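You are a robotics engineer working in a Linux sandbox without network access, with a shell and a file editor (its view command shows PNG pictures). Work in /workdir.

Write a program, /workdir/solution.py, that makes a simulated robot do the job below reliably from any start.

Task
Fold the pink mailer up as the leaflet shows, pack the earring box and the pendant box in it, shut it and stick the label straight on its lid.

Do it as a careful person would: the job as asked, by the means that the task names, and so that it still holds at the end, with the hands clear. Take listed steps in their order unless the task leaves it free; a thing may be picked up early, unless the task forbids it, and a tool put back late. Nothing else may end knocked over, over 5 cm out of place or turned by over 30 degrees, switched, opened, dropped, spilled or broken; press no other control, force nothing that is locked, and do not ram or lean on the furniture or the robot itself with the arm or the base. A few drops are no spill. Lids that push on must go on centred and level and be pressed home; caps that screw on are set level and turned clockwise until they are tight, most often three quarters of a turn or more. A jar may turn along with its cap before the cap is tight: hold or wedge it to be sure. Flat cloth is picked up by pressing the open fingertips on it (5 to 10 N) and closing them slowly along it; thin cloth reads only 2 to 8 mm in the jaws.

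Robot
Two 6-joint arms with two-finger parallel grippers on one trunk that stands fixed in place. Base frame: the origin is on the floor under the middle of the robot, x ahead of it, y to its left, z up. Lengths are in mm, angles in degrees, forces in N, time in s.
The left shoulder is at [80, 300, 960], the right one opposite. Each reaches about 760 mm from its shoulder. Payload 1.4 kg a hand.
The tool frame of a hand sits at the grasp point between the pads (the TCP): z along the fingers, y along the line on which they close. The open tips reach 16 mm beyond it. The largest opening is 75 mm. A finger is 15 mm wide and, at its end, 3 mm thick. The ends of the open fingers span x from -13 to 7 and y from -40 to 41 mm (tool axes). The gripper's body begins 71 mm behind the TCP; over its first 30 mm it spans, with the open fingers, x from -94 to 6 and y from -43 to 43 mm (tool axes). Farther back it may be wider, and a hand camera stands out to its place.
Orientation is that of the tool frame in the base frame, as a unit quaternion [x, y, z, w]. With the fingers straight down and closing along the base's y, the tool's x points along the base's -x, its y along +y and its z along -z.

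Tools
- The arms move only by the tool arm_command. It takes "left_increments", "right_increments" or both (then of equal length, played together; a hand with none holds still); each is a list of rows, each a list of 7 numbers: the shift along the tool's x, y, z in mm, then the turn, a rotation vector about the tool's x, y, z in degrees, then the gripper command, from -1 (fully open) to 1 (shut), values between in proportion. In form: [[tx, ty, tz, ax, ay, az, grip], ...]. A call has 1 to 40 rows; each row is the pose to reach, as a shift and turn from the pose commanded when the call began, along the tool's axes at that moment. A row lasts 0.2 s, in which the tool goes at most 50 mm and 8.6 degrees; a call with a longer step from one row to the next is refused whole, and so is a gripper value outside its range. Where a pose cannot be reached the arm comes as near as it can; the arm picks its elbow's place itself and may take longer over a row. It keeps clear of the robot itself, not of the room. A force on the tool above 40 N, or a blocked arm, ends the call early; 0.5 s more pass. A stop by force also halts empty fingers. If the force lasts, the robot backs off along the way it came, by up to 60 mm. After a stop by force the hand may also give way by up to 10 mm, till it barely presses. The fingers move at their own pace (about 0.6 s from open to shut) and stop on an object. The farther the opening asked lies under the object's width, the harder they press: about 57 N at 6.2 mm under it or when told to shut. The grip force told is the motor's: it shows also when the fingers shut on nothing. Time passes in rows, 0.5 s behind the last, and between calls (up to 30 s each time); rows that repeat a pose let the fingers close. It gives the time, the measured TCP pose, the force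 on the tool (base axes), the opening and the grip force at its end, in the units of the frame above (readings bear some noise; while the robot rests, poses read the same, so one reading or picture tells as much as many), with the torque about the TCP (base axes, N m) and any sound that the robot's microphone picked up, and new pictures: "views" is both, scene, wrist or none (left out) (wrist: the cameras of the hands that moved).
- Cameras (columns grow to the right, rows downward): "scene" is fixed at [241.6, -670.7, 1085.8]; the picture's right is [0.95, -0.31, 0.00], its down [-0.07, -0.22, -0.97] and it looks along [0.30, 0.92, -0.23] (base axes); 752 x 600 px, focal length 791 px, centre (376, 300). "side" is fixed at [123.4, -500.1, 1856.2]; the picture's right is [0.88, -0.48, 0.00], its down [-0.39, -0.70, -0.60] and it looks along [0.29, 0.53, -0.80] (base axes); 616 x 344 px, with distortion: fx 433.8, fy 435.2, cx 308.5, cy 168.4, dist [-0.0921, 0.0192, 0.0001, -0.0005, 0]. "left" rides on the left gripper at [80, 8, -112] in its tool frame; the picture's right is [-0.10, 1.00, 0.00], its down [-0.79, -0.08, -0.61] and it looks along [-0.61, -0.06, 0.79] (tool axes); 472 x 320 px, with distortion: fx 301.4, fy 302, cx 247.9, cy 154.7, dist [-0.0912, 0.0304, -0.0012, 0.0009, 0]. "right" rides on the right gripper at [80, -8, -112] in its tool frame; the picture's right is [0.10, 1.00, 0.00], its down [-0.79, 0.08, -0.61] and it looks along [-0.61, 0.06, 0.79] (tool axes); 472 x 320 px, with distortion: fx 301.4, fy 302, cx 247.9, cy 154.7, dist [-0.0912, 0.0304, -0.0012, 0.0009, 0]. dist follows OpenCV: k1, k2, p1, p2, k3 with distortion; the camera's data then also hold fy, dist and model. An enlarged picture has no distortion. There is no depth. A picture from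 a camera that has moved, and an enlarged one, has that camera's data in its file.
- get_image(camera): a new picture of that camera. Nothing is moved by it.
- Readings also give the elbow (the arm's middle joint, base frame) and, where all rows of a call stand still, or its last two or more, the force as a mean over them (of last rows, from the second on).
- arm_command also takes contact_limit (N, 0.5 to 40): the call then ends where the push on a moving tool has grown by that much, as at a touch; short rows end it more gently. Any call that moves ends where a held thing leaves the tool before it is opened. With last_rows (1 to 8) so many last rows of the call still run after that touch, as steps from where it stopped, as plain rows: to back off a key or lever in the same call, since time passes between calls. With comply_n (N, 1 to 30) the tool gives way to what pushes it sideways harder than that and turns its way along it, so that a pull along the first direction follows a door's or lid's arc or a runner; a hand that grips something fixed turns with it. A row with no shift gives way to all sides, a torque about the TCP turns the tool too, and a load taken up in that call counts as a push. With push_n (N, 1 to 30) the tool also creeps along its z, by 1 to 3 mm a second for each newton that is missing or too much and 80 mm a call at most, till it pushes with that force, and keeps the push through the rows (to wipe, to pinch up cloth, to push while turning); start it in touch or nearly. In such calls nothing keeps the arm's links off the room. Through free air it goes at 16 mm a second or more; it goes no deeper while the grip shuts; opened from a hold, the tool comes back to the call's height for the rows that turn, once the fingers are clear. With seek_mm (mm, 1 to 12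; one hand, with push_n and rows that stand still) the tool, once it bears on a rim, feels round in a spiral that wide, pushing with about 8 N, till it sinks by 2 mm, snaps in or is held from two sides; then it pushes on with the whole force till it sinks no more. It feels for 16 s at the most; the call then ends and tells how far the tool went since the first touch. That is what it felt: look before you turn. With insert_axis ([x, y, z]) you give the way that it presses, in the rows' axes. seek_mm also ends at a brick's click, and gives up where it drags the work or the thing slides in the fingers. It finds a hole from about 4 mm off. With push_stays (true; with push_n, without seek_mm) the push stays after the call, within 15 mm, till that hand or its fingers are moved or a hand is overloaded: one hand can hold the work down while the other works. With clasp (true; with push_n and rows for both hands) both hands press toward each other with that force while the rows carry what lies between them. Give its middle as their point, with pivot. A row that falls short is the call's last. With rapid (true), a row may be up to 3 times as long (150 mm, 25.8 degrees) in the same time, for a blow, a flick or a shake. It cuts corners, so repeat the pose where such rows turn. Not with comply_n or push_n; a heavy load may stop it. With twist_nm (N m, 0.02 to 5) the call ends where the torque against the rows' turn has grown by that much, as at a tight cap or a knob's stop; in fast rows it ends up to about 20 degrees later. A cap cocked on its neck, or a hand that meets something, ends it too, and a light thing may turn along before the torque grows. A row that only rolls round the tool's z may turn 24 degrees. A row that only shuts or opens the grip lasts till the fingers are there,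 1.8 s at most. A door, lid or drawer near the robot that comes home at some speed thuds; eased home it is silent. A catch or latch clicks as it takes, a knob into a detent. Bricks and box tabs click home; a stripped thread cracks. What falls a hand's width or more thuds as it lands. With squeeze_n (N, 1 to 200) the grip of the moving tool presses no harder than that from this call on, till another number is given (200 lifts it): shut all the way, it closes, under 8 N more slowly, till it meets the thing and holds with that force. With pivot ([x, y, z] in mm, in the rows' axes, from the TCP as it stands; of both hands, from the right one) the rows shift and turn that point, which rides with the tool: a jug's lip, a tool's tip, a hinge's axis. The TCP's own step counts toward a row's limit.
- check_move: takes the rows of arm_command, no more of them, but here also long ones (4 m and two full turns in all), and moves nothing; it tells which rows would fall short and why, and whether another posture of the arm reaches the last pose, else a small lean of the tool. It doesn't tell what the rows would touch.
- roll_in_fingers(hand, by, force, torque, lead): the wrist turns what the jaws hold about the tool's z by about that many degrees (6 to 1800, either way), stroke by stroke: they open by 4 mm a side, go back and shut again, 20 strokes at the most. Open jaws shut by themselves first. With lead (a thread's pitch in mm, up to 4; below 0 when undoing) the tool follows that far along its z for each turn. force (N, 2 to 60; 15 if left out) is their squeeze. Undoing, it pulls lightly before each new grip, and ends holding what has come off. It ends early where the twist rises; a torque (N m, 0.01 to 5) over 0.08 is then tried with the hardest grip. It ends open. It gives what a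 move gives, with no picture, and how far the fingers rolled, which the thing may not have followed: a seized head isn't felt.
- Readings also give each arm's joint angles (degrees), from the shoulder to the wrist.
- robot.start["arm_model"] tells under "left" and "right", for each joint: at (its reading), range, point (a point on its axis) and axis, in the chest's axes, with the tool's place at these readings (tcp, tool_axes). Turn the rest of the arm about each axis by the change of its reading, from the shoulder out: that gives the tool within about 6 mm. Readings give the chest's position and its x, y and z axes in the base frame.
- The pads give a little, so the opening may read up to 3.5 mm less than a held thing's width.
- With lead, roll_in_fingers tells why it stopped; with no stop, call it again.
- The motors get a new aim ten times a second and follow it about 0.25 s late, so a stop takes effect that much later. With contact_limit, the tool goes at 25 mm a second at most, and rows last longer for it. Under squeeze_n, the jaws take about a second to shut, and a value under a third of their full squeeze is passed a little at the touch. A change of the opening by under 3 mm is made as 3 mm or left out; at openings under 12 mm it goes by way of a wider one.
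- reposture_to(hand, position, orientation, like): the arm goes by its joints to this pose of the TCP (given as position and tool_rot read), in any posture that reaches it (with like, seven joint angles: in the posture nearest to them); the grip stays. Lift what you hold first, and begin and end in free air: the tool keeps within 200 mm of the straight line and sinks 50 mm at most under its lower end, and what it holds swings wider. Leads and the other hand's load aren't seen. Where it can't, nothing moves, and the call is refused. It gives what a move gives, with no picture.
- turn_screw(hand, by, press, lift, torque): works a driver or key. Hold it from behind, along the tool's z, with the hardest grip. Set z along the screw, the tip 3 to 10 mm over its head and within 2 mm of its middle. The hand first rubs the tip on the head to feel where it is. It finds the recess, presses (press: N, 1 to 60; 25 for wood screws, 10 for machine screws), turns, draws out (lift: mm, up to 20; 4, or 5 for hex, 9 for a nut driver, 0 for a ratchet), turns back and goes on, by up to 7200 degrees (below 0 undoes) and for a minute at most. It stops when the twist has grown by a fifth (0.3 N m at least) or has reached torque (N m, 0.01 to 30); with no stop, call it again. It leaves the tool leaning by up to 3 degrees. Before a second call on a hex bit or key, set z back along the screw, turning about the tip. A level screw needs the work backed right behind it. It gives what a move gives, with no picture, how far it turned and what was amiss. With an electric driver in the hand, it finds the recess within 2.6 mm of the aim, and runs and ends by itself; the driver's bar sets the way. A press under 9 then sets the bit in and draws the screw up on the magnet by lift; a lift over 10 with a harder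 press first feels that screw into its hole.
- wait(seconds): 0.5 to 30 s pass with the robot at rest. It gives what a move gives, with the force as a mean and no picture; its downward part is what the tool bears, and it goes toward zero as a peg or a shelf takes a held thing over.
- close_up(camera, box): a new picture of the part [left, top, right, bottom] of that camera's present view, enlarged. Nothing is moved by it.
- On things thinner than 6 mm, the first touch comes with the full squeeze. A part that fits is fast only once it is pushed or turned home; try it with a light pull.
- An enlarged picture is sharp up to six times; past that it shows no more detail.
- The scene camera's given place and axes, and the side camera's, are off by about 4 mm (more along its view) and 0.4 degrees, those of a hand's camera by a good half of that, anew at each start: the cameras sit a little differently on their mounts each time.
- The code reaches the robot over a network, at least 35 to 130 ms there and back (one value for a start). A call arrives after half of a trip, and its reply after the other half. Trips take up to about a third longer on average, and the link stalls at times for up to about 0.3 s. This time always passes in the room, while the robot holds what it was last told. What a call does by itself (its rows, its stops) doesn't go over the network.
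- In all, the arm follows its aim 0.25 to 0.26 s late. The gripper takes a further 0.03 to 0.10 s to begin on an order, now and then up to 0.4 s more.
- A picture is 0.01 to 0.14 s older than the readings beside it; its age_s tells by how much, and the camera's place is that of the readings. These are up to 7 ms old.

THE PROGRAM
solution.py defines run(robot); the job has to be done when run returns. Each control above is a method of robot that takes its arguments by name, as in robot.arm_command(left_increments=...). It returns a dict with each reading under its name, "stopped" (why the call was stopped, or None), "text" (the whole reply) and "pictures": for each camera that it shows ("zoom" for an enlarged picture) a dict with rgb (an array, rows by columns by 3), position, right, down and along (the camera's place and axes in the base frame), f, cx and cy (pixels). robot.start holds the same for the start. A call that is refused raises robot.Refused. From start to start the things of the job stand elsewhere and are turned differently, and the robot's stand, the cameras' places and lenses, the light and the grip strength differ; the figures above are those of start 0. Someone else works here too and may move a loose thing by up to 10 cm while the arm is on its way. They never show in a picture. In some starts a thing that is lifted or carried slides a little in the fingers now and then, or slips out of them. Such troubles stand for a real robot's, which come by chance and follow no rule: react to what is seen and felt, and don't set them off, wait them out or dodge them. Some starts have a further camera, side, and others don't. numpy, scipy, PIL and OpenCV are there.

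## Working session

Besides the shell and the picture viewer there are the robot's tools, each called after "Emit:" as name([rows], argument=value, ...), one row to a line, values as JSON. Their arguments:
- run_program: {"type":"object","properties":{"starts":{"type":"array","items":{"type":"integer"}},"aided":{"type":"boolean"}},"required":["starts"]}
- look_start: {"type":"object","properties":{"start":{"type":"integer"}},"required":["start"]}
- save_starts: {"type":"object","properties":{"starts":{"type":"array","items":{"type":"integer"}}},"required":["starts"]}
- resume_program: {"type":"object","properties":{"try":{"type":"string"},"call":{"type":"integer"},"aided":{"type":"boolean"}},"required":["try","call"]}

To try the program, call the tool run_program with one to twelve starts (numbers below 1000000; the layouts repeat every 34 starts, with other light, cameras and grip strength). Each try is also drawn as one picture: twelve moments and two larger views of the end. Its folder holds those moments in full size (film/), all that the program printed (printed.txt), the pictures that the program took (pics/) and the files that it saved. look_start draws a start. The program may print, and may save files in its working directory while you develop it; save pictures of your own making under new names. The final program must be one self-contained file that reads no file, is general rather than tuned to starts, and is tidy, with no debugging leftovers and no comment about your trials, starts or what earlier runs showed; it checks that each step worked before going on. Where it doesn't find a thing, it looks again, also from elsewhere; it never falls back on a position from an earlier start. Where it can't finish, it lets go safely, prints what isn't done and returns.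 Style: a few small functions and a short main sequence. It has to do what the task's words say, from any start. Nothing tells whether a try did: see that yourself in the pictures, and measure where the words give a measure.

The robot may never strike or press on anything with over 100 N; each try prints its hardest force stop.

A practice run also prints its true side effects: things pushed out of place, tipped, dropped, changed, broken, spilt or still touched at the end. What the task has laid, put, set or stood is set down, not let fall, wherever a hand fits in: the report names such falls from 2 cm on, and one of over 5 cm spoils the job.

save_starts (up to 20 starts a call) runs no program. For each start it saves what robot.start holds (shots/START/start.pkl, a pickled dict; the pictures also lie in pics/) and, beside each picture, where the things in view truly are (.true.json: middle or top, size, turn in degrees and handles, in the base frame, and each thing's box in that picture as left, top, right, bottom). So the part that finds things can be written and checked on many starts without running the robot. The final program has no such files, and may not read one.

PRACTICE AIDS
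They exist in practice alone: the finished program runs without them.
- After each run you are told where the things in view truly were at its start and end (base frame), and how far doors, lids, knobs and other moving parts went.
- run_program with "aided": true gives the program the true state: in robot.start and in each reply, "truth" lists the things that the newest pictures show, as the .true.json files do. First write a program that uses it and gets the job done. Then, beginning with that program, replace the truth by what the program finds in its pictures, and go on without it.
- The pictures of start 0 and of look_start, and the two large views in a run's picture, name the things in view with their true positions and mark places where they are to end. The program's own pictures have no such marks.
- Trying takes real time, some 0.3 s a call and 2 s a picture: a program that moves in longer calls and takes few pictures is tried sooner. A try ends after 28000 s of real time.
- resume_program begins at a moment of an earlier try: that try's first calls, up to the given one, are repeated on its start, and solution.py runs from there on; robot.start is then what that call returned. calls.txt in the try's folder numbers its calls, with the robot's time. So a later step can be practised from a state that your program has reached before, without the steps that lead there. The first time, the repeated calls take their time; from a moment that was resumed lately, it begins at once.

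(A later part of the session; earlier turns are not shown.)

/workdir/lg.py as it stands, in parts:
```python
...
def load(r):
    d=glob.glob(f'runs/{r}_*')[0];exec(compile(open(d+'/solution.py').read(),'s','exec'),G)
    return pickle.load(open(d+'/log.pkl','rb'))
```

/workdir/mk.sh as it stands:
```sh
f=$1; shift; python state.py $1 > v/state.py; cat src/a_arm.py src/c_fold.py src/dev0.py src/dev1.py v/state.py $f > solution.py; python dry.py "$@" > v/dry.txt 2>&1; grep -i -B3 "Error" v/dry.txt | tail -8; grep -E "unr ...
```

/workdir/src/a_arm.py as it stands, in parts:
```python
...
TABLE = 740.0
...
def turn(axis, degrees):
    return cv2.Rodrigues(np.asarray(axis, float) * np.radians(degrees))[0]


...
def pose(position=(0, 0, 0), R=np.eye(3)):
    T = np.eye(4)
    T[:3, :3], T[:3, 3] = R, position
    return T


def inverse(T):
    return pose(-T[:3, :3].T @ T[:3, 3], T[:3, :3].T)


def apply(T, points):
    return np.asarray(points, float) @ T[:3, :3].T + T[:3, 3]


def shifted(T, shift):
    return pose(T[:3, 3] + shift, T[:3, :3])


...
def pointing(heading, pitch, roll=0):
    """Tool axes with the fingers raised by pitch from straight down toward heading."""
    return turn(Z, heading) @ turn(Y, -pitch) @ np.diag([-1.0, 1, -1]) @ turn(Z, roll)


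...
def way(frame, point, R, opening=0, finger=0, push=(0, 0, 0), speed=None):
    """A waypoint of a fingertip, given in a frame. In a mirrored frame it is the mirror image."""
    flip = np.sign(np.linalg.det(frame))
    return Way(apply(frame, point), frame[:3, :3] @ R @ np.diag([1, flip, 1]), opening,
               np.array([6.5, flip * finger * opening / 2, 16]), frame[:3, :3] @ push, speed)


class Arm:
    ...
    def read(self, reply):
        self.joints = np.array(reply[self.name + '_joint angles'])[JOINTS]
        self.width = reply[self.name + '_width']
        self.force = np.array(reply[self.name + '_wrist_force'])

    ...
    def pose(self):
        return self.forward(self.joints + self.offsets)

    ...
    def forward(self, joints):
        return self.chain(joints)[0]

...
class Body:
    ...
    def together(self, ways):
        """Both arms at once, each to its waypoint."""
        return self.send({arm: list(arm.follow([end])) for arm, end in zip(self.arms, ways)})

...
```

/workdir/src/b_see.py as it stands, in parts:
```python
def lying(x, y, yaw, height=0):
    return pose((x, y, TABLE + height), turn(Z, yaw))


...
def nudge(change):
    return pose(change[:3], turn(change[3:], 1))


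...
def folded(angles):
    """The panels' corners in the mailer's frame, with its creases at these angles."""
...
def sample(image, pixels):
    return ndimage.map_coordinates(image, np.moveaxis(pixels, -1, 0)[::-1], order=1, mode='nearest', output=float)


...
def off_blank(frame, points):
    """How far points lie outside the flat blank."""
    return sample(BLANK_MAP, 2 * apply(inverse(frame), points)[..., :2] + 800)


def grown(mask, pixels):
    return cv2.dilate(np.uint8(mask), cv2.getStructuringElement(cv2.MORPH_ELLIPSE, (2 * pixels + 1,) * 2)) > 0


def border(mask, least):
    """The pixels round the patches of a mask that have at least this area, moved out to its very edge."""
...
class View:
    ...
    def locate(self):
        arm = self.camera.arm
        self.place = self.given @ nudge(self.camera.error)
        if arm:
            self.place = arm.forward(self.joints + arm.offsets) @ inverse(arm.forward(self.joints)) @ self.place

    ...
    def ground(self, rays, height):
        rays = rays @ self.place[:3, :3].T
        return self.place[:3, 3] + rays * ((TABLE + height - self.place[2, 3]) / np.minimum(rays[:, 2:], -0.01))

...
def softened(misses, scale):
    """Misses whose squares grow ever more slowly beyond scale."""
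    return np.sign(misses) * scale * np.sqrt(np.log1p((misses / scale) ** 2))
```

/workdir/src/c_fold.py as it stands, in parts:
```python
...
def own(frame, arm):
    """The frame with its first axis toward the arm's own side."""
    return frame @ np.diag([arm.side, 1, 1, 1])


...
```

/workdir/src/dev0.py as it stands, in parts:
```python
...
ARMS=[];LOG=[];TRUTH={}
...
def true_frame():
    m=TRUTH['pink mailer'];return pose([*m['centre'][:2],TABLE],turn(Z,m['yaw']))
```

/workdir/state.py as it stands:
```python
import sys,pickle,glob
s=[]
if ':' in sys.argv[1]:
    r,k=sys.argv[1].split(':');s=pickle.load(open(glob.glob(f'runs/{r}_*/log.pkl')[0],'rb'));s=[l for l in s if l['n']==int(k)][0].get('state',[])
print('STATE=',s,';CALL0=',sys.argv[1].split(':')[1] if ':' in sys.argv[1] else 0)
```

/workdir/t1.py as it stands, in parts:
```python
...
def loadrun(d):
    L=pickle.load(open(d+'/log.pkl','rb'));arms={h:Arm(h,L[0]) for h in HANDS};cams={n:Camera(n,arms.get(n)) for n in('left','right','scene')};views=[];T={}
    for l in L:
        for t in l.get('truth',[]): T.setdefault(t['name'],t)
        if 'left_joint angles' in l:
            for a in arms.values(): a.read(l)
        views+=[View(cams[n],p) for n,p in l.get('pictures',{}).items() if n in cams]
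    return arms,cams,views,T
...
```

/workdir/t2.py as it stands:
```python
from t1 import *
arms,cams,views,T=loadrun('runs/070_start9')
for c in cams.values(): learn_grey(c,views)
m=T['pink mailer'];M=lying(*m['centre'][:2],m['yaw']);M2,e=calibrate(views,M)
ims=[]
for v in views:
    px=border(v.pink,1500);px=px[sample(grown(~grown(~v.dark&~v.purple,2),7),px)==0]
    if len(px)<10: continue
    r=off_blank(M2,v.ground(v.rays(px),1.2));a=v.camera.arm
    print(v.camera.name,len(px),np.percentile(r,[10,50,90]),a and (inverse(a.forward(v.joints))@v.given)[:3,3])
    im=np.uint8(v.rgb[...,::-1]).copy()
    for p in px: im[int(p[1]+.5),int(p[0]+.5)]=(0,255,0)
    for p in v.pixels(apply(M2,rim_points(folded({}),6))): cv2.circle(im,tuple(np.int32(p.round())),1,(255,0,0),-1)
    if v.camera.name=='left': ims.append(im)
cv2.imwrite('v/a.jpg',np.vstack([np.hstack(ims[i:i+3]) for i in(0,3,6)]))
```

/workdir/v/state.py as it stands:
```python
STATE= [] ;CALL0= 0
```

```bash
cd /workdir && cat > e17.py <<'E'
WIDE=[((380,270,260),(75,-8,0)),((330,400,260),(80,8,0)),((130,400,260),(100,10,0)),((150,240,240),(100,-12,0))]
NEAR=[((100,-100,110),(130,5,70)),((140,-140,130),(120,45,85)),((60,-260,180),(145,35,80)),((130,-120,160),(75,-5,-25)),((190,-180,180),(130,0,-20)),((150,-50,120),(170,5,20)),((300,-170,120),(190,45,70)),((290,-10,110),(170,30,-15)),((190,-50,110),(110,45,-70)),((150,40,110),(140,45,-75)),((130,30,170),(135,15,-85)),((150,-130,110),(100,20,0))]
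def main(robot):
    b=Body(robot);ARMS[:]=b.arms
    c=apply(true_frame(),(0,50,0));room=pose((0,0,TABLE),turn(Z,-90))
    for F,P in((room,WIDE),(shifted(room,(np.clip(c[0],410,480),np.clip(c[1],-50,50),0)),NEAR)):
        for p,R in P:
            b.together([way(own(F,a),p,pointing(*R)) for a in b.arms])
            for a in b.arms: robot.get_image(camera=a.name)
        robot.get_image(camera='scene')
E
for s in 9 8 6; do sh mk.sh e17.py $s; done
```

```text
unreachable left [ 273.  273. 1013.] [ 4.  1. 95. 87. 89. 10.] 1
unreachable left [ 273.  296. 1010.] [-1.  2. 95. 88. 89.  7.] 0
unreachable left [ 272.  319. 1007.] [-6.  3. 94. 88. 89.  4.] 0
unreachable left [ 271.  339. 1005.] [-11.   4.  93.  89.  90.   1.] -1
unreachable left [ 271.  356. 1003.] [-15.   6.  92.  89.  90.  -1.] -1
unreachable left [ 270.  369. 1001.] [-17.   7.  91.  90.  90.  -3.] -2
unreachable left [ 270.  377. 1000.] [-19.   8.  90.  90.  91.  -4.] -2
unreachable left [ 270.  380. 1000.] [-19.   9.  89.  90.  91.  -4.] -2
unreachable right [ 273. -388.  997.] [-20.   8.  91.  88.  91.  -8.] 0
unreachable right [ 271. -382.  999.] [-20.   8.  90.  89.  91.  -5.] -1
unreachable right [ 270. -380. 1000.] [-19.   9.  89.  90.  91.  -4.] -2
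unreachable left [ 273.  379. 1000.] [-19.   9.  89.  90.  91.  -4.] -2
unreachable left [ 280.  376. 1000.] [-18.   9.  88.  89.  90.  -3.] -1
unreachable left [ 292.  371. 1000.] [-16.  10.  87.  88.  90.  -2.] 0
unreachable left [ 308.  365. 1000.] [-15.  11.  85.  87.  90.  -1.] 1
unreachable right [ 273. -379. 1000.] [-19.   9.  89.  90.  91.  -4.] -2
unreachable right [ 280. -376. 1000.] [-18.   9.  88.  89.  90.  -3.] -1
unreachable right [ 292. -371. 1000.] [-16.  10.  87.  88.  90.  -2.] 0
unreachable right [ 308. -365. 1000.] [-15.  11.  85.  87.  90.  -1.] 1
unreachable left [263. 147. 983.] [31. 14. 87. 87. 87. 21.] 1
unreachable left [251. 149. 981.] [31. 13. 89. 88. 86. 21.] 0
unreachable left [243. 150. 980.] [32. 12. 91. 88. 86. 21.] 0
unreachable left [240. 150. 980.] [32. 12. 91. 88. 86. 21.] 0
unreachable right [ 263. -147.  983.] [31. 14. 87. 87. 87. 21.] 1
unreachable right [ 251. -149.  981.] [31. 13. 89. 88. 86. 21.] 0
unreachable right [ 243. -150.  980.] [32. 12. 91. 88. 86. 21.] 0
unreachable right [ 240. -150.  980.] [32. 12. 91. 88. 86. 21.] 0
unreachable left [242. 150. 978.] [32. 12. 92. 87. 86. 22.] 1
unreachable right [ 242. -149.  978.] [32. 12. 91. 87. 86. 22.] 1
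TIGHT l:main517/together joint -2
unreachable left [274. 371. 996.] [-17.   8.  91.  88.  90.  -4.] 0
unreachable left [271. 378. 999.] [-19.   8.  90.  90.  91.  -4.] -2
unreachable left [ 270.  380. 1000.] [-19.   9.  89.  90.  91.  -4.] -2
unreachable right [ 270. -337.  994.] [-11.   5.  95.  87.  90.   2.] 1
unreachable right [ 270. -355.  997.] [-15.   6.  93.  88.  90.  -1.] 0
unreachable right [ 270. -369.  999.] [-17.   7.  91.  89.  90.  -3.] -1
unreachable right [ 270. -377. 1000.] [-19.   8.  90.  90.  91.  -4.] -2
unreachable right [ 270. -380. 1000.] [-19.   9.  89.  90.  91.  -4.] -2
unreachable left [ 273.  379. 1000.] [-19.   9.  89.  90.  91.  -4.] -2
unreachable left [ 280.  376. 1000.] [-18.   9.  88.  89.  90.  -3.] -1
unreachable left [ 292.  371. 1000.] [-17.  10.  87.  88.  90.  -2.] 0
unreachable left [ 308.  365. 1000.] [-15.  11.  85.  87.  90.  -1.] 1
unreachable right [ 273. -379. 1000.] [-19.   9.  89.  90.  91.  -4.] -2
unreachable right [ 280. -376. 1000.] [-18.   9.  88.  89.  90.  -3.] -1
unreachable right [ 292. -371. 1000.] [-16.  10.  87.  88.  90.  -2.] 0
unreachable right [ 308. -365. 1000.] [-15.  11.  85.  87.  90.  -1.] 1
unreachable left [263. 147. 983.] [31. 14. 87. 87. 87. 20.] 1
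unreachable left [251. 149. 981.] [31. 13. 89. 88. 86. 21.] 0
unreachable left [243. 150. 980.] [32. 12. 91. 88. 86. 21.] 0
unreachable left [240. 150. 980.] [32. 12. 91. 88. 86. 21.] 0
unreachable right [ 263. -147.  983.] [31. 14. 87. 87. 87. 21.] 1
unreachable right [ 251. -149.  981.] [31. 13. 89. 88. 86. 21.] 0
unreachable right [ 243. -150.  980.] [32. 12. 91. 88. 86. 21.] 0
unreachable right [ 240. -150.  980.] [32. 12. 91. 88. 86. 21.] 0
unreachable left [242. 150. 978.] [32. 12. 91. 87. 86. 22.] 1
unreachable right [ 242. -149.  978.] [32. 12. 91. 87. 86. 22.] 1
TIGHT l:main517/together joint -2
TIGHT r:main517/together joint -2
unreachable left [278. 401. 993.] [-22.  10.  89.  87.  91.  -9.] 1
unreachable left [274. 390. 997.] [-21.   9.  89.  89.  91.  -7.] -1
unreachable left [271. 382. 999.] [-20.   9.  89.  90.  91.  -5.] -2
unreachable left [ 270.  380. 1000.] [-19.   9.  89.  90.  91.  -4.] -2
unreachable right [ 285. -272. 1007.] [ 4.  5. 93. 87. 89. 12.] 1
unreachable right [ 282. -297. 1006.] [-1.  5. 93. 88. 89.  8.] 0
unreachable right [ 279. -320. 1004.] [-7.  5. 93. 88. 89.  4.] 0
unreachable right [ 276. -340. 1003.] [-11.   6.  92.  89.  90.   1.] -1
unreachable right [ 273. -357. 1002.] [-15.   7.  91.  89.  90.  -1.] -1
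unreachable right [ 271. -370. 1001.] [-17.   8.  90.  90.  90.  -3.] -2
unreachable right [ 270. -377. 1000.] [-19.   8.  90.  90.  91.  -4.] -2
unreachable right [ 270. -380. 1000.] [-19.   9.  89.  90.  91.  -4.] -2
unreachable left [ 273.  379. 1000.] [-19.   9.  89.  90.  91.  -4.] -2
unreachable left [ 280.  376. 1000.] [-18.   9.  88.  89.  90.  -3.] -1
unreachable left [ 292.  371. 1000.] [-17.  10.  87.  88.  90.  -2.] 0
unreachable left [ 308.  365. 1000.] [-15.  11.  85.  87.  90.  -1.] 1
unreachable right [ 273. -379. 1000.] [-19.   9.  89.  90.  91.  -4.] -2
unreachable right [ 280. -376. 1000.] [-18.   9.  88.  89.  90.  -3.] -1
unreachable right [ 292. -371. 1000.] [-16.  10.  87.  88.  90.  -2.] 0
unreachable right [ 308. -365. 1000.] [-15.  11.  85.  87.  90.  -1.] 1
unreachable left [263. 147. 983.] [31. 14. 87. 87. 87. 20.] 1
unreachable left [251. 149. 981.] [31. 13. 89. 88. 86. 21.] 0
unreachable left [243. 150. 980.] [32. 12. 91. 88. 86. 21.] 0
unreachable left [240. 150. 980.] [32. 12. 91. 88. 86. 21.] 0
unreachable right [ 263. -147.  983.] [31. 14. 87. 87. 87. 21.] 1
unreachable right [ 251. -149.  981.] [31. 13. 89. 88. 86. 21.] 0
unreachable right [ 243. -150.  980.] [32. 12. 91. 88. 86. 21.] 0
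unreachable right [ 240. -150.  980.] [32. 12. 91. 88. 86. 21.] 0
unreachable left [241. 149. 978.] [32. 12. 92. 87. 86. 22.] 1
unreachable right [ 241. -150.  977.] [32. 12. 92. 87. 86. 22.] 1
```

```bash
cd /workdir && sed -i 's/grep -E "unreach|TIGHT" v\/dry.txt | head -30/grep unreach v\/dry.txt | head -2; grep TIGHT v\/dry.txt | head -20/' mk.sh && sed -i 's/^WIDE=.*/WIDE=[((380,270,250),(75,0,0)),((330,400,260),(80,8,0)),((130,400,260),(100,10,0)),((150,240,220),(100,-8,0))]/' e17.py; for s in 9 8 6; do sh mk.sh e17.py $s; done
```

```text
(no output)
```

Emit:
run_program(starts=[9,10,8,6,29,24], aided=true)

```text
start 9: the program ran to its end; ended at 52 s after 50 calls; force stops 0; side effects: none; picture: runs/071_start9/film.png
truly, at the start (base frame, mm): pink mailer middle [398.0, 17.0, 741.0], turned -76.0 degrees; earring box middle [448.0, 272.0, 749.0], turned 8.0 degrees; pink mailer inside top [402.0, 18.0, 742.0], turned -76.0 degrees; pendant box middle [369.0, 354.0, 749.0], turned 118.0 degrees; label middle [578.0, -217.0, 802.0], turned -81.0 degrees; black clay slug middle [435.0, -420.0, 747.0], turned -90.0 degrees; white clay slug middle [435.0, -485.0, 747.0], turned -90.0 degrees; pink mailer left inner wall middle [355.0, 183.0, 741.0], turned to -0.0 degrees (shut 90.0, open 0.0); pink mailer left front ear middle [297.0, 95.0, 741.0], turned to -0.0 degrees (shut 90.0, open 0.0); pink mailer left wall top middle [363.0, 154.0, 741.0], turned to -0.0 degrees (shut 90.0, open 0.0); pink mailer left outer wall middle [370.0, 124.0, 741.0], turned to -0.0 degrees (shut 90.0, open 0.0); purple clay slug middle [505.0, -425.0, 747.0], turned -90.0 degrees; pink clay slug middle [505.0, -490.0, 747.0], turned -90.0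 degrees; pink mailer left back ear middle [449.0, 134.0, 741.0], turned to 0.0 degrees (shut 90.0, open 0.0); pink mailer front wall middle [321.0, -3.0, 741.0], turned to 0.0 degrees (shut 90.0, open 0.0); daisy clay bead middle [435.0, 370.0, 748.0], turned -90.0 degrees
truly, at the end (base frame, mm): pink mailer middle [398.0, 17.0, 741.0], turned -76.0 degrees; earring box middle [448.0, 272.0, 749.0], turned 8.0 degrees; pink mailer inside top [402.0, 18.0, 742.0], turned -76.0 degrees; pendant box middle [369.0, 354.0, 749.0], turned 118.0 degrees; label middle [578.0, -217.0, 802.0], turned -81.0 degrees; pink mailer right front ear middle [347.0, -100.0, 741.0], turned to -0.0 degrees (shut 90.0, open 0.0); pink mailer left inner wall middle [355.0, 183.0, 741.0], turned to -0.0 degrees (shut 90.0, open 0.0); pink mailer left wall top middle [363.0, 154.0, 741.0], turned to -0.0 degrees (shut 90.0, open 0.0); pink mailer left outer wall middle [370.0, 124.0, 741.0], turned to -0.0 degrees (shut 90.0, open 0.0); pink mailer left front ear middle [297.0, 95.0, 741.0], turned to -0.0 degrees (shut 90.0, open 0.0); pink mailer right outer wall middle [426.0, -89.0, 741.0], turned to -0.0 degrees (shut 90.0, open 0.0); pink mailer right wall top middle [433.0, -120.0, 741.0], turned to -0.0 degrees (shut 90.0, open 0.0); pink mailer front wall middle [321.0, -3.0, 741.0], turned to 0.0 degrees (shut 90.0, open 0.0); pink mailer right inner wall middle [441.0, -149.0, 741.0], turned to -0.0 degrees (shut 90.0, open 0.0); pink mailer left back ear middle [449.0, 134.0, 741.0], turned to 0.0 degrees (shut 90.0, open 0.0); pink mailer right back ear middle [499.0, -61.0, 741.0], turned to 0.0 degrees (shut 90.0, open 0.0)
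truly, parts that move: pink mailer left inner wall turns from 90 (shut) to 0 (open) degrees: -0 at the start, -0 to -0 on the way, -0 at the end; pink mailer left front ear turns from 90 (shut) to 0 (open) degrees: -0 at the start, -0 to -0 on the way, -0 at the end; pink mailer left wall top turns from 90 (shut) to 0 (open) degrees: -0 at the start, -0 to -0 on the way, -0 at the end; pink mailer left outer wall turns from 90 (shut) to 0 (open) degrees: -0 at the start, -0 to -0 on the way, -0 at the end; pink mailer left back ear turns from 90 (shut) to 0 (open) degrees: 0 at the start, 0 to 0 on the way, 0 at the end; pink mailer front wall turns from 90 (shut) to 0 (open) degrees: 0 at the start, 0 to 0 on the way, 0 at the end; pink mailer right wall top turns from 90 (shut) to 0 (open) degrees: -0 at the start, -0 to -0 on the way, -0 at the end; pink mailer right inner wall turns from 90 (shut) to 0 (open) degrees: -0 at the start, -0 to -0 on the way, -0 at the end

start 10: the program ran to its end; ended at 54 s after 50 calls; force stops 0; side effects: none; picture: runs/071_start10/film.png
truly, at the start (base frame, mm): pink mailer middle [488.0, -50.0, 741.0], turned 144.0 degrees; earring box middle [450.0, 231.0, 749.0], turned 81.0 degrees; pink mailer inside top [485.0, -54.0, 742.0], turned 144.0 degrees; pendant box middle [584.0, 174.0, 749.0], turned -149.0 degrees; label middle [454.0, -340.0, 802.0], turned -111.0 degrees; pink mailer lid middle [394.0, -179.0, 741.0], turned to -0.0 degrees (shut 90.0, open 0.0); pink mailer tuck flap middle [350.0, -240.0, 741.0], turned to -0.0 degrees (shut 90.0, open 0.0); pink mailer right lid wing middle [318.0, -125.0, 741.0], turned to 0.0 degrees (shut 90.0, open 0.0); brass spacer bead middle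 [425.0, 540.0, 744.0], turned -90.0 degrees; pen finial middle [425.0, 450.0, 747.0], turned -90.0 degrees; pink mailer back wall middle [441.0, -115.0, 741.0], turned to -0.0 degrees (shut 90.0, open 0.0); pink mailer right back ear middle [360.0, -55.0, 741.0], turned to 0.0 degrees (shut 90.0, open 0.0); pink mailer left lid wing middle [470.0, -235.0, 741.0], turned to 0.0 degrees (shut 90.0, open 0.0); brass spacer bead middle [435.0, 380.0, 744.0], turned -90.0 degrees; label stand middle [456.0, -340.0, 771.0], turned -111.0 degrees; pink mailer left back ear middle [523.0, -173.0, 741.0], turned to 0.0 degrees (shut 90.0, open 0.0)
truly, at the end (base frame, mm): pink mailer middle [488.0, -50.0, 741.0], turned 144.0 degrees; earring box middle [450.0, 231.0, 749.0], turned 81.0 degrees; pink mailer inside top [485.0, -54.0, 742.0], turned 144.0 degrees; pendant box middle [584.0, 174.0, 749.0], turned -149.0 degrees; label middle [454.0, -340.0, 802.0], turned -111.0 degrees; pink mailer tuck flap middle [350.0, -240.0, 741.0], turned to -0.0 degrees (shut 90.0, open 0.0); pink mailer right inner wall middle [348.0, 50.0, 741.0], turned to -0.0 degrees (shut 90.0, open 0.0); pink mailer lid middle [394.0, -179.0, 741.0], turned to -0.0 degrees (shut 90.0, open 0.0); pink mailer right lid wing middle [318.0, -125.0, 741.0], turned to 0.0 degrees (shut 90.0, open 0.0); pink mailer right wall top middle [373.0, 33.0, 741.0], turned to -0.0 degrees (shut 90.0, open 0.0); pink mailer right outer wall middle [399.0, 14.0, 741.0], turned to -0.0 degrees (shut 90.0, open 0.0); pink mailer right front ear middle [452.0, 72.0, 741.0], turned to -0.0 degrees (shut 90.0, open 0.0); pink mailer back wall middle [441.0, -115.0, 741.0], turned to -0.0 degrees (shut 90.0,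 open 0.0); pink mailer left lid wing middle [470.0, -235.0, 741.0], turned to 0.0 degrees (shut 90.0, open 0.0); pink mailer right back ear middle [360.0, -55.0, 741.0], turned to 0.0 degrees (shut 90.0, open 0.0); label stand middle [456.0, -340.0, 771.0], turned -111.0 degrees
truly, parts that move: pink mailer lid turns from 90 (shut) to 0 (open) degrees: -0 at the start, -0 to -0 on the way, -0 at the end; pink mailer tuck flap turns from 90 (shut) to 0 (open) degrees: -0 at the start, -0 to -0 on the way, -0 at the end; pink mailer right lid wing turns from 90 (shut) to 0 (open) degrees: 0 at the start, 0 to 0 on the way, 0 at the end; pink mailer back wall turns from 90 (shut) to 0 (open) degrees: -0 at the start, -0 to -0 on the way, -0 at the end; pink mailer right back ear turns from 90 (shut) to 0 (open) degrees: 0 at the start, 0 to 0 on the way, 0 at the end; pink mailer left lid wing turns from 90 (shut) to 0 (open) degrees: 0 at the start, 0 to 0 on the way, 0 at the end; pink mailer left back ear turns from 90 (shut) to 0 (open) degrees: 0 at the start, 0 to 0 on the way, 0 at the end; pink mailer right front ear turns from 90 (shut) to 0 (open) degrees: -0 at the start, -0 to -0 on the way, -0 at the end

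start 8: the program ran to its end; ended at 54 s after 50 calls; force stops 0; side effects: none; picture: runs/071_start8/film.png
truly, at the start (base frame, mm): pink mailer middle [508.0, 132.0, 741.0], turned -155.0 degrees; earring box middle [479.0, 405.0, 749.0], turned 82.0 degrees; pink mailer inside top [509.0, 128.0, 742.0], turned -155.0 degrees; pendant box middle [368.0, 385.0, 749.0], turned -69.0 degrees; label middle [323.0, -62.0, 802.0], turned -106.0 degrees; label stand middle [325.0, -62.0, 771.0], turned -106.0 degrees; pink mailer right inner wall middle [353.0, 58.0, 741.0], turned to -0.0 degrees (shut 90.0, open 0.0); pink mailer right front ear middle [383.0, 160.0, 741.0], turned to -0.0 degrees (shut 90.0, open 0.0); pink mailer right wall top middle [380.0, 71.0, 741.0], turned to -0.0 degrees (shut 90.0, open 0.0); pink mailer right outer wall middle [408.0, 85.0, 741.0], turned to -0.0 degrees (shut 90.0, open 0.0); pink mailer front wall middle [473.0, 204.0, 741.0], turned to 0.0 degrees (shut 90.0, open 0.0); pink mailer right back ear middle [451.0, 18.0, 741.0], turned to 0.0 degrees (shut 90.0, open 0.0); daisy clay bead middle [385.0, 470.0, 748.0], turned -90.0 degrees; pink mailer right lid wing middle [492.0, -53.0, 741.0], turned to 0.0 degrees (shut 90.0, open 0.0); white clay bead middle [455.0, 470.0, 745.0], turned -90.0 degrees; pink mailer left front ear middle [565.0, 246.0, 741.0], turned to -0.0 degrees (shut 90.0, open 0.0)
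truly, at the end (base frame, mm): pink mailer middle [508.0, 132.0, 741.0], turned -155.0 degrees; earring box middle [479.0, 405.0, 749.0], turned 82.0 degrees; pink mailer inside top [509.0, 128.0, 742.0], turned -155.0 degrees; pendant box middle [368.0, 385.0, 749.0], turned -69.0 degrees; label middle [323.0, -62.0, 802.0], turned -106.0 degrees; label stand middle [325.0, -62.0, 771.0], turned -106.0 degrees; pink mailer right front ear middle [383.0, 160.0, 741.0], turned to -0.0 degrees (shut 90.0, open 0.0); pink mailer front wall middle [473.0, 204.0, 741.0], turned to 0.0 degrees (shut 90.0, open 0.0); pink mailer right outer wall middle [408.0, 85.0, 741.0], turned to -0.0 degrees (shut 90.0, open 0.0); pink mailer right wall top middle [380.0, 71.0, 741.0], turned to -0.0 degrees (shut 90.0, open 0.0); pink mailer right inner wall middle [353.0, 58.0, 741.0], turned to -0.0 degrees (shut 90.0, open 0.0); pink mailer right lid wing middle [492.0, -53.0, 741.0], turned to 0.0 degrees (shut 90.0, open 0.0); pink mailer right back ear middle [451.0, 18.0, 741.0], turned to 0.0 degrees (shut 90.0, open 0.0); black clay slug middle [385.0, -320.0, 747.0], turned -90.0 degrees; pink mailer left front ear middle [565.0, 246.0, 741.0], turned to -0.0 degrees (shut 90.0, open 0.0); pink mailer back wall middle [542.0, 60.0, 741.0], turned to -0.0 degrees (shut 90.0, open 0.0)
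truly, parts that move: pink mailer right inner wall turns from 90 (shut) to 0 (open) degrees: -0 at the start, -0 to -0 on the way, -0 at the end; pink mailer right front ear turns from 90 (shut) to 0 (open) degrees: -0 at the start, -0 to -0 on the way, -0 at the end; pink mailer right wall top turns from 90 (shut) to 0 (open) degrees: -0 at the start, -0 to -0 on the way, -0 at the end; pink mailer right outer wall turns from 90 (shut) to 0 (open) degrees: -0 at the start, -0 to -0 on the way, -0 at the end; pink mailer front wall turns from 90 (shut) to 0 (open) degrees: 0 at the start, 0 to 0 on the way, 0 at the end; pink mailer right back ear turns from 90 (shut) to 0 (open) degrees: 0 at the start, 0 to 0 on the way, 0 at the end; pink mailer right lid wing turns from 90 (shut) to 0 (open) degrees: 0 at the start, 0 to 0 on the way, 0 at the end; pink mailer left front ear turns from 90 (shut) to 0 (open) degrees: -0 at the start, -0 to -0 on the way, -0 at the end

start 6: the program ran to its end; ended at 53 s after 50 calls; force stops 0; side effects: none; picture: runs/071_start6/film.png
truly, at the start (base frame, mm): pink mailer middle [308.0, -19.0, 741.0], turned -110.0 degrees; earring box middle [438.0, 205.0, 749.0], turned -85.0 degrees; pink mailer inside top [311.0, -20.0, 742.0], turned -110.0 degrees; pendant box middle [540.0, 191.0, 749.0], turned 14.0 degrees; label middle [444.0, -318.0, 802.0], turned -65.0 degrees; brass spacer bead middle [325.0, 540.0, 744.0], turned -90.0 degrees; pen finial middle [325.0, 450.0, 747.0], turned -90.0 degrees; ink refill middle [435.0, 620.0, 777.0], turned -90.0 degrees; marble pen holder middle [435.0, 480.0, 761.0], turned -90.0 degrees; pen parts block middle [435.0, 620.0, 757.0], turned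 -90.0 degrees; pen barrel middle [480.0, 620.0, 783.0], turned -90.0 degrees; brass spacer bead middle [335.0, 380.0, 744.0], turned -90.0 degrees; pink clay bead middle [405.0, 380.0, 746.0], turned -90.0 degrees; pink mailer right outer wall middle [269.0, -122.0, 741.0], turned to -0.0 degrees (shut 90.0, open 0.0); pink mailer right back ear middle [346.0, -140.0, 741.0], turned to 0.0 degrees (shut 90.0, open 0.0); pink mailer right wall top middle [258.0, -151.0, 741.0], turned to -0.0 degrees (shut 90.0, open 0.0)
truly, at the end (base frame, mm): pink mailer middle [308.0, -19.0, 741.0], turned -110.0 degrees; earring box middle [438.0, 205.0, 749.0], turned -85.0 degrees; pink mailer inside top [311.0, -20.0, 742.0], turned -110.0 degrees; pendant box middle [540.0, 191.0, 749.0], turned 14.0 degrees; label middle [444.0, -318.0, 802.0], turned -65.0 degrees; pink mailer left front ear middle [269.0, 103.0, 741.0], turned to -0.0 degrees (shut 90.0, open 0.0); pink mailer right inner wall middle [247.0, -180.0, 741.0], turned to -0.0 degrees (shut 90.0, open 0.0); pink mailer right wall top middle [258.0, -151.0, 741.0], turned to -0.0 degrees (shut 90.0, open 0.0); pink mailer right outer wall middle [269.0, -122.0, 741.0], turned to -0.0 degrees (shut 90.0, open 0.0); pink mailer left outer wall middle [346.0, 84.0, 741.0], turned to -0.0 degrees (shut 90.0, open 0.0); pink mailer right back ear middle [346.0, -140.0, 741.0], turned to 0.0 degrees (shut 90.0, open 0.0); pink mailer left wall top middle [357.0, 114.0, 741.0], turned to -0.0 degrees (shut 90.0, open 0.0); pink mailer left inner wall middle [368.0, 142.0, 741.0], turned to -0.0 degrees (shut 90.0, open 0.0); pink mailer front wall middle [233.0, 9.0, 741.0], turned to 0.0 degrees (shut 90.0, open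 0.0); pink mailer right front ear middle [199.0, -86.0, 741.0], turned to -0.0 degrees (shut 90.0, open 0.0); pink mailer right lid wing middle [425.0, -163.0, 741.0], turned to 0.0 degrees (shut 90.0, open 0.0)
truly, parts that move: pink mailer right outer wall turns from 90 (shut) to 0 (open) degrees: -0 at the start, -0 to -0 on the way, -0 at the end; pink mailer right back ear turns from 90 (shut) to 0 (open) degrees: 0 at the start, 0 to 0 on the way, 0 at the end; pink mailer right wall top turns from 90 (shut) to 0 (open) degrees: -0 at the start, -0 to -0 on the way, -0 at the end; pink mailer right inner wall turns from 90 (shut) to 0 (open) degrees: -0 at the start, -0 to -0 on the way, -0 at the end; pink mailer right lid wing turns from 90 (shut) to 0 (open) degrees: 0 at the start, 0 to 0 on the way, 0 at the end; pink mailer left inner wall turns from 90 (shut) to 0 (open) degrees: -0 at the start, -0 to -0 on the way, -0 at the end; pink mailer left wall top turns from 90 (shut) to 0 (open) degrees: -0 at the start, -0 to -0 on the way, -0 at the end; pink mailer left outer wall turns from 90 (shut) to 0 (open) degrees: -0 at the start, -0 to -0 on the way, -0 at the end

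start 29: the program ran to its end; ended at 58 s after 50 calls; force stops 0; side effects: none; picture: runs/071_start29/film.png
truly, at the start (base frame, mm): pink mailer middle [480.0, 143.0, 741.0], turned -84.0 degrees; earring box middle [500.0, 354.0, 751.0], turned -122.0 degrees; pink mailer inside top [484.0, 144.0, 742.0], turned -84.0 degrees; pendant box middle [628.0, 347.0, 749.0], turned -169.0 degrees; label middle [713.0, -234.0, 802.0], turned -120.0 degrees; pink mailer left front ear middle [391.0, 234.0, 741.0], turned to -0.0 degrees (shut 90.0, open 0.0); pink mailer right front ear middle [413.0, 34.0, 741.0], turned to -0.0 degrees (shut 90.0, open 0.0); pink mailer front wall middle [401.0, 134.0, 741.0], turned to -0.0 degrees (shut 90.0, open 0.0); pink mailer left wall top middle [464.0, 284.0, 741.0], turned to -0.0 degrees (shut 90.0, open 0.0); pink mailer left outer wall middle [467.0, 253.0, 741.0], turned to -0.0 degrees (shut 90.0, open 0.0); pink mailer left inner wall middle [460.0, 314.0, 741.0], turned to -0.0 degrees (shut 90.0, open 0.0); pink mailer right wall top middle [496.0, 3.0, 741.0], turned to 0.0 degrees (shut 90.0, open 0.0); pink mailer right inner wall middle [499.0, -28.0, 741.0], turned to 0.0 degrees (shut 90.0, open 0.0); pink mailer right outer wall middle [492.0, 34.0, 741.0], turned to -0.0 degrees (shut 90.0, open 0.0); pink mailer left back ear middle [546.0, 252.0, 741.0], turned to 0.0 degrees (shut 90.0, open 0.0); daisy clay bead middle [535.0, 420.0, 748.0], turned -90.0 degrees
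truly, at the end (base frame, mm): pink mailer middle [480.0, 143.0, 741.0], turned -84.0 degrees; earring box middle [500.0, 354.0, 751.0], turned -122.0 degrees; pink mailer inside top [484.0, 144.0, 742.0], turned -84.0 degrees; pendant box middle [628.0, 347.0, 749.0], turned -169.0 degrees; label middle [713.0, -234.0, 802.0], turned -120.0 degrees; pink mailer left front ear middle [391.0, 234.0, 741.0], turned to -0.0 degrees (shut 90.0, open 0.0); pink mailer front wall middle [401.0, 134.0, 741.0], turned to -0.0 degrees (shut 90.0, open 0.0); pink mailer left outer wall middle [467.0, 253.0, 741.0], turned to -0.0 degrees (shut 90.0, open 0.0); pink mailer right front ear middle [413.0, 34.0, 741.0], turned to -0.0 degrees (shut 90.0, open 0.0); pink mailer left wall top middle [464.0, 284.0, 741.0], turned to -0.0 degrees (shut 90.0, open 0.0); pink mailer right inner wall middle [499.0, -28.0, 741.0], turned to 0.0 degrees (shut 90.0, open 0.0); pink mailer left inner wall middle [460.0, 314.0, 741.0], turned to -0.0 degrees (shut 90.0, open 0.0); pink mailer right wall top middle [496.0, 3.0, 741.0], turned to 0.0 degrees (shut 90.0, open 0.0); pink mailer right outer wall middle [492.0, 34.0, 741.0], turned to -0.0 degrees (shut 90.0, open 0.0); pink mailer left back ear middle [546.0, 252.0, 741.0], turned to 0.0 degrees (shut 90.0, open 0.0); pink mailer back wall middle [559.0, 152.0, 741.0], turned to 0.0 degrees (shut 90.0, open 0.0)
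truly, parts that move: pink mailer left front ear turns from 90 (shut) to 0 (open) degrees: -0 at the start, -0 to -0 on the way, -0 at the end; pink mailer right front ear turns from 90 (shut) to 0 (open) degrees: -0 at the start, -0 to -0 on the way, -0 at the end; pink mailer front wall turns from 90 (shut) to 0 (open) degrees: -0 at the start, -0 to -0 on the way, -0 at the end; pink mailer left wall top turns from 90 (shut) to 0 (open) degrees: -0 at the start, -0 to -0 on the way, -0 at the end; pink mailer left outer wall turns from 90 (shut) to 0 (open) degrees: -0 at the start, -0 to -0 on the way, -0 at the end; pink mailer left inner wall turns from 90 (shut) to 0 (open) degrees: -0 at the start, -0 to -0 on the way, -0 at the end; pink mailer right wall top turns from 90 (shut) to 0 (open) degrees: 0 at the start, 0 to 0 on the way, 0 at the end; pink mailer right inner wall turns from 90 (shut) to 0 (open) degrees: 0 at the start, 0 to 0 on the way, 0 at the end

start 24: the program ran to its end; ended at 52 s after 50 calls; force stops 0; side effects: none; picture: runs/071_start24/film.png
truly, at the start (base frame, mm): pink mailer middle [486.0, -43.0, 741.0], turned 42.0 degrees; earring box middle [556.0, 199.0, 749.0], turned 174.0 degrees; pink mailer inside top [483.0, -40.0, 742.0], turned 42.0 degrees; pendant box middle [409.0, 251.0, 749.0], turned -147.0 degrees; label middle [465.0, -301.0, 802.0], turned -50.0 degrees; pink mailer tuck flap middle [330.0, 132.0, 741.0], turned to -0.0 degrees (shut 90.0, open 0.0); daisy clay bead middle [335.0, 320.0, 748.0], turned -90.0 degrees; pink mailer right lid wing middle [449.0, 139.0, 741.0], turned to 0.0 degrees (shut 90.0, open 0.0); pink mailer left back ear middle [359.0, -51.0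, 741.0], turned to 0.0 degrees (shut 90.0, open 0.0); white clay bead middle [405.0, 320.0, 745.0], turned -90.0 degrees; pink mailer left inner wall middle [358.0, -157.0, 741.0], turned to -0.0 degrees (shut 90.0, open 0.0); pink mailer lid middle [380.0, 76.0, 741.0], turned to -0.0 degrees (shut 90.0, open 0.0); pink mailer left wall top middle [381.0, -137.0, 741.0], turned to -0.0 degrees (shut 90.0, open 0.0); pink mailer left outer wall middle [404.0, -116.0, 741.0], turned to -0.0 degrees (shut 90.0, open 0.0); pink mailer left lid wing middle [309.0, 14.0, 741.0], turned to 0.0 degrees (shut 90.0, open 0.0); teal clay bead middle [475.0, 320.0, 745.0], turned -90.0 degrees
truly, at the end (base frame, mm): pink mailer middle [486.0, -43.0, 741.0], turned 42.0 degrees; earring box middle [556.0, 199.0, 749.0], turned 174.0 degrees; pink mailer inside top [483.0, -40.0, 742.0], turned 42.0 degrees; pendant box middle [409.0, 251.0, 749.0], turned -147.0 degrees; label middle [465.0, -301.0, 802.0], turned -50.0 degrees; pink mailer tuck flap middle [330.0, 132.0, 741.0], turned to -0.0 degrees (shut 90.0, open 0.0); pink mailer left inner wall middle [358.0, -157.0, 741.0], turned to -0.0 degrees (shut 90.0, open 0.0); pink mailer left wall top middle [381.0, -137.0, 741.0], turned to -0.0 degrees (shut 90.0, open 0.0); pink mailer lid middle [380.0, 76.0, 741.0], turned to -0.0 degrees (shut 90.0, open 0.0); pink mailer left outer wall middle [404.0, -116.0, 741.0], turned to -0.0 degrees (shut 90.0, open 0.0); pink mailer left back ear middle [359.0, -51.0, 741.0], turned to 0.0 degrees (shut 90.0, open 0.0); pink mailer right lid wing middle [449.0, 139.0, 741.0], turned to 0.0 degrees (shut 90.0, open 0.0); pink mailer left lid wing middle [309.0, 14.0, 741.0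], turned to 0.0 degrees (shut 90.0, open 0.0); pink mailer left front ear middle [463.0, -168.0, 741.0], turned to -0.0 degrees (shut 90.0, open 0.0); daisy clay bead middle [335.0, 320.0, 748.0], turned -90.0 degrees; white clay bead middle [405.0, 320.0, 745.0], turned -90.0 degrees
truly, parts that move: pink mailer tuck flap turns from 90 (shut) to 0 (open) degrees: -0 at the start, -0 to -0 on the way, -0 at the end; pink mailer right lid wing turns from 90 (shut) to 0 (open) degrees: 0 at the start, 0 to 0 on the way, 0 at the end; pink mailer left back ear turns from 90 (shut) to 0 (open) degrees: 0 at the start, 0 to 0 on the way, 0 at the end; pink mailer left inner wall turns from 90 (shut) to 0 (open) degrees: -0 at the start, -0 to -0 on the way, -0 at the end; pink mailer lid turns from 90 (shut) to 0 (open) degrees: -0 at the start, -0 to -0 on the way, -0 at the end; pink mailer left wall top turns from 90 (shut) to 0 (open) degrees: -0 at the start, -0 to -0 on the way, -0 at the end; pink mailer left outer wall turns from 90 (shut) to 0 (open) degrees: -0 at the start, -0 to -0 on the way, -0 at the end; pink mailer left lid wing turns from 90 (shut) to 0 (open) degrees: 0 at the start, 0 to 0 on the way, 0 at the end
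```

```bash
cd /workdir && sed -i 's/070_/071_/' t1.py t2.py && python t1.py && python - <<'E'
import re
s=open('/workdir/t2.py').read()
s=s.replace("    print(v.camera.name,len(px)","    0 and print(v.camera.name,len(px)").replace("np.vstack([np.hstack(ims[i:i+3]) for i in(0,3,6)])","np.vstack([np.hstack(ims[i:i+4]) for i in(0,4,8,12)])")
open('/workdir/t2.py','w').write(s)
E
python t2.py
```

```text
start10 0.81 [ 2. -5.  0.] [-11.69   5.3    0.69] 1.03 0.7 4.6
    [-0.65 -0.45  1.7   1.66  0.34  0.39] [ 0.44  0.15  0.42  0.94 -0.89 -0.07] [-0.1  0.5 -1.7 -0.2  0.1  0.1] [ 0.6 -1.   1.   0.1 -0.1 -0.2]
start24 0.73 [-6. -2.  0.] [-11.17  22.11   3.06] 1.46 0.7 6.0
    [-3.38 -0.64  2.73  4.85  0.51  4.88] [ 2.5  -0.61  0.87 -1.5  -0.15  4.53] [ 2.5  3.7 -2.1 -0.2  0.2  0. ] [ 2.7 -0.7  4.4 -0.5 -0.3 -0.3]
start29 0.77 [-15.  17.  -0.] [ 6.17 -9.53 -1.11] 0.95 0.6 4.3
    [ 1.65 -0.   -0.26 -2.73  0.22 -0.94] [-1.69 -0.28  0.92  0.42  0.08  1.89] [-3.7  0.8 -1.6 -0.6  0.   0.2] [ 0.8 -1.7  1.  -0.3 -0.1 -0. ]
start6 0.83 [-8.  9. -4.] [ 5.28 -2.2  -0.94] 1.03 0.7 5.8
    [ 0.17  0.    0.34 -2.85 -0.72 -0.76] [-0.65 -0.13  0.21 -1.68 -0.44 -2.05] [-0.3  0.9 -0.1  0.   0.1  0.1] [ 0.9 -0.6 -4.7 -0.1 -0.2 -0.2]
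start8 0.74 [-3.  3. -1.] [  3.55 -16.91  -1.71] 1.27 0.7 6.3
    [ 1.61 -0.35  1.   -4.22 -0.54  5.18] [-2.34 -0.4   1.33  0.38 -0.81 -0.33] [ 2.2  1.7 -4.7 -0.4  0.  -0.1] [-0.7 -0.2  0.3 -0.1  0.   0.1]
start9 0.82 [-8.  8.  4.] [ 1.34 -8.38 -0.41] 0.94 0.6 4.5
    [ 1.52 -0.77  1.07 -3.19  0.46 -0.54] [-0.44 -0.04  0.38  0.13  1.55 -2.95] [-1.4  3.5 -5.  -0.2 -0.2 -0.1] [-0.6  1.6 -1.6 -0.1 -0.  -0. ]
```

View /workdir/v/a.jpg

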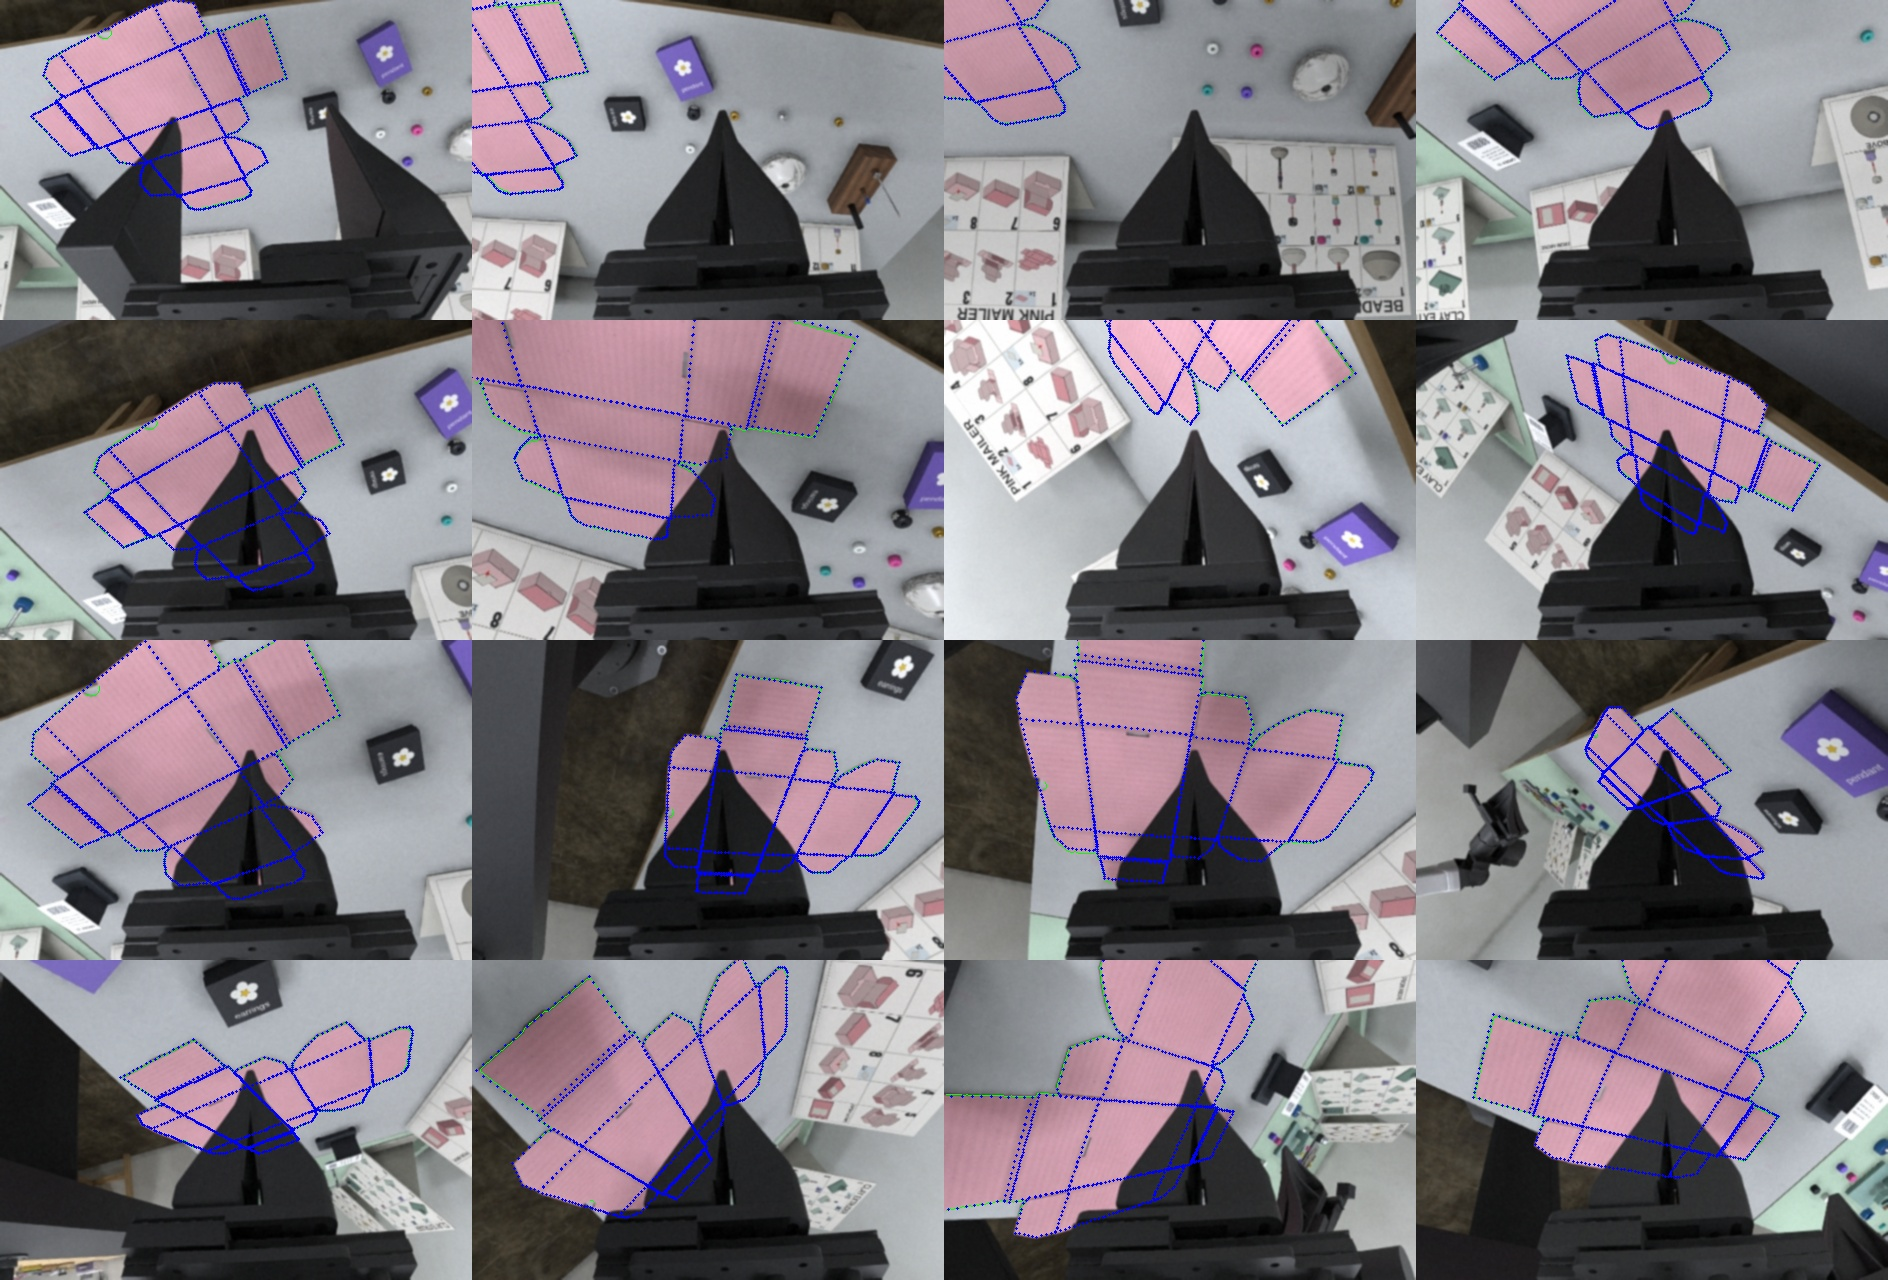

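```bash
cd /workdir && cat > t3.py <<'E'
from t1 import *
out={}
for d in sorted(glob.glob('runs/071_*')):
    arms,cams,views,T=loadrun(d);off,ce,M2=pickle.load(open(d+'/cal.pkl','rb'));m=T['pink mailer'];M=lying(*m['centre'][:2],m['yaw'])
    for a,o in zip(arms.values(),off): a.offsets=o
    for c,(e,g) in zip(cams.values(),ce): c.error,c.grey=e,g
    L=pickle.load(open(d+'/log.pkl','rb'));LL=[l for l in L for n in l.get('pictures',{}) if n in cams];R=[];med=[];PP=[]
    for v,l in zip(views,LL):
        v.locate()
        if not v.camera.arm or not l['state']: continue
        px=border(v.pink,1500);px=px[sample(grown(~grown(~v.dark&~v.purple,2),7),px)==0]
        if len(px)<100: continue
        rays=v.rays(px);P0=M@inverse(M2)@v.place
        def g(x):
            v.place=P0@nudge(x);return off_blank(M,v.ground(rays,1.2))
        x=np.zeros(6)
        for s in(2,.6): r=least_squares(lambda x:np.r_[softened(g(x),s),x/(5,5,5,1,1,1)],x,diff_step=None);x=r.x
        e=g(x);med.append(np.median(abs(e)));PP.append(np.c_[apply(inverse(M),v.ground(rays,1.2))[:,:2],e])
        R.append((v.camera.name,v.joints,np.array(l['state'][v.camera.name=='right'][0]),v.place,r.jac.T@r.jac,inverse(v.camera.arm.forward(v.joints))@v.given))
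    out[d]=(L[0]['arm_model'],L[0]['chest position'],R,np.vstack(PP));print(d,m['centre'],m['yaw'],L[0]['chest position'],np.percentile(med,[10,50,90]),np.std([r[5][:3,3] for r in R if r[0]=='left'],0))
pickle.dump(out,open('v/fits.pkl','wb'))
im=np.full((1200,1300,3),255,np.uint8)
for f in folded({}): cv2.polylines(im,[np.int32((f[:,:2]+(216,120))*3*16)],True,(0,0,255),1,shift=4)
for o in out.values():
    for u,v,e in o[3][::5]:
        if abs(e)<10 and abs(u)<215: im[int((v+120)*3+.5),int((u+216)*3+.5)]//=2
cv2.imwrite('v/a.png',im[:,600:])
E
python t3.py
```

```text
runs/071_start10 [488.0, -50.0, 741.0] 144.0 [-0.0, -0.1, 960.1] [0.4  0.48 0.7 ] [0.26 0.38 0.34]
runs/071_start24 [486.0, -43.0, 741.0] 42.0 [0.1, -0.0, 959.9] [0.4  0.51 0.72] [0.2  0.39 0.23]
runs/071_start29 [480.0, 143.0, 741.0] -84.0 [-0.1, -0.2, 960.2] [0.4  0.51 0.62] [0.26 0.5  0.32]
runs/071_start6 [308.0, -19.0, 741.0] -110.0 [-0.0, -0.2, 960.0] [0.34 0.42 0.65] [0.17 0.34 0.22]
runs/071_start8 [508.0, 132.0, 741.0] -155.0 [0.0, -0.1, 960.0] [0.47 0.54 0.7 ] [0.18 0.28 0.26]
runs/071_start9 [398.0, 17.0, 741.0] -76.0 [0.1, 0.0, 960.0] [0.37 0.48 0.58] [0.25 0.24 0.2 ]
```

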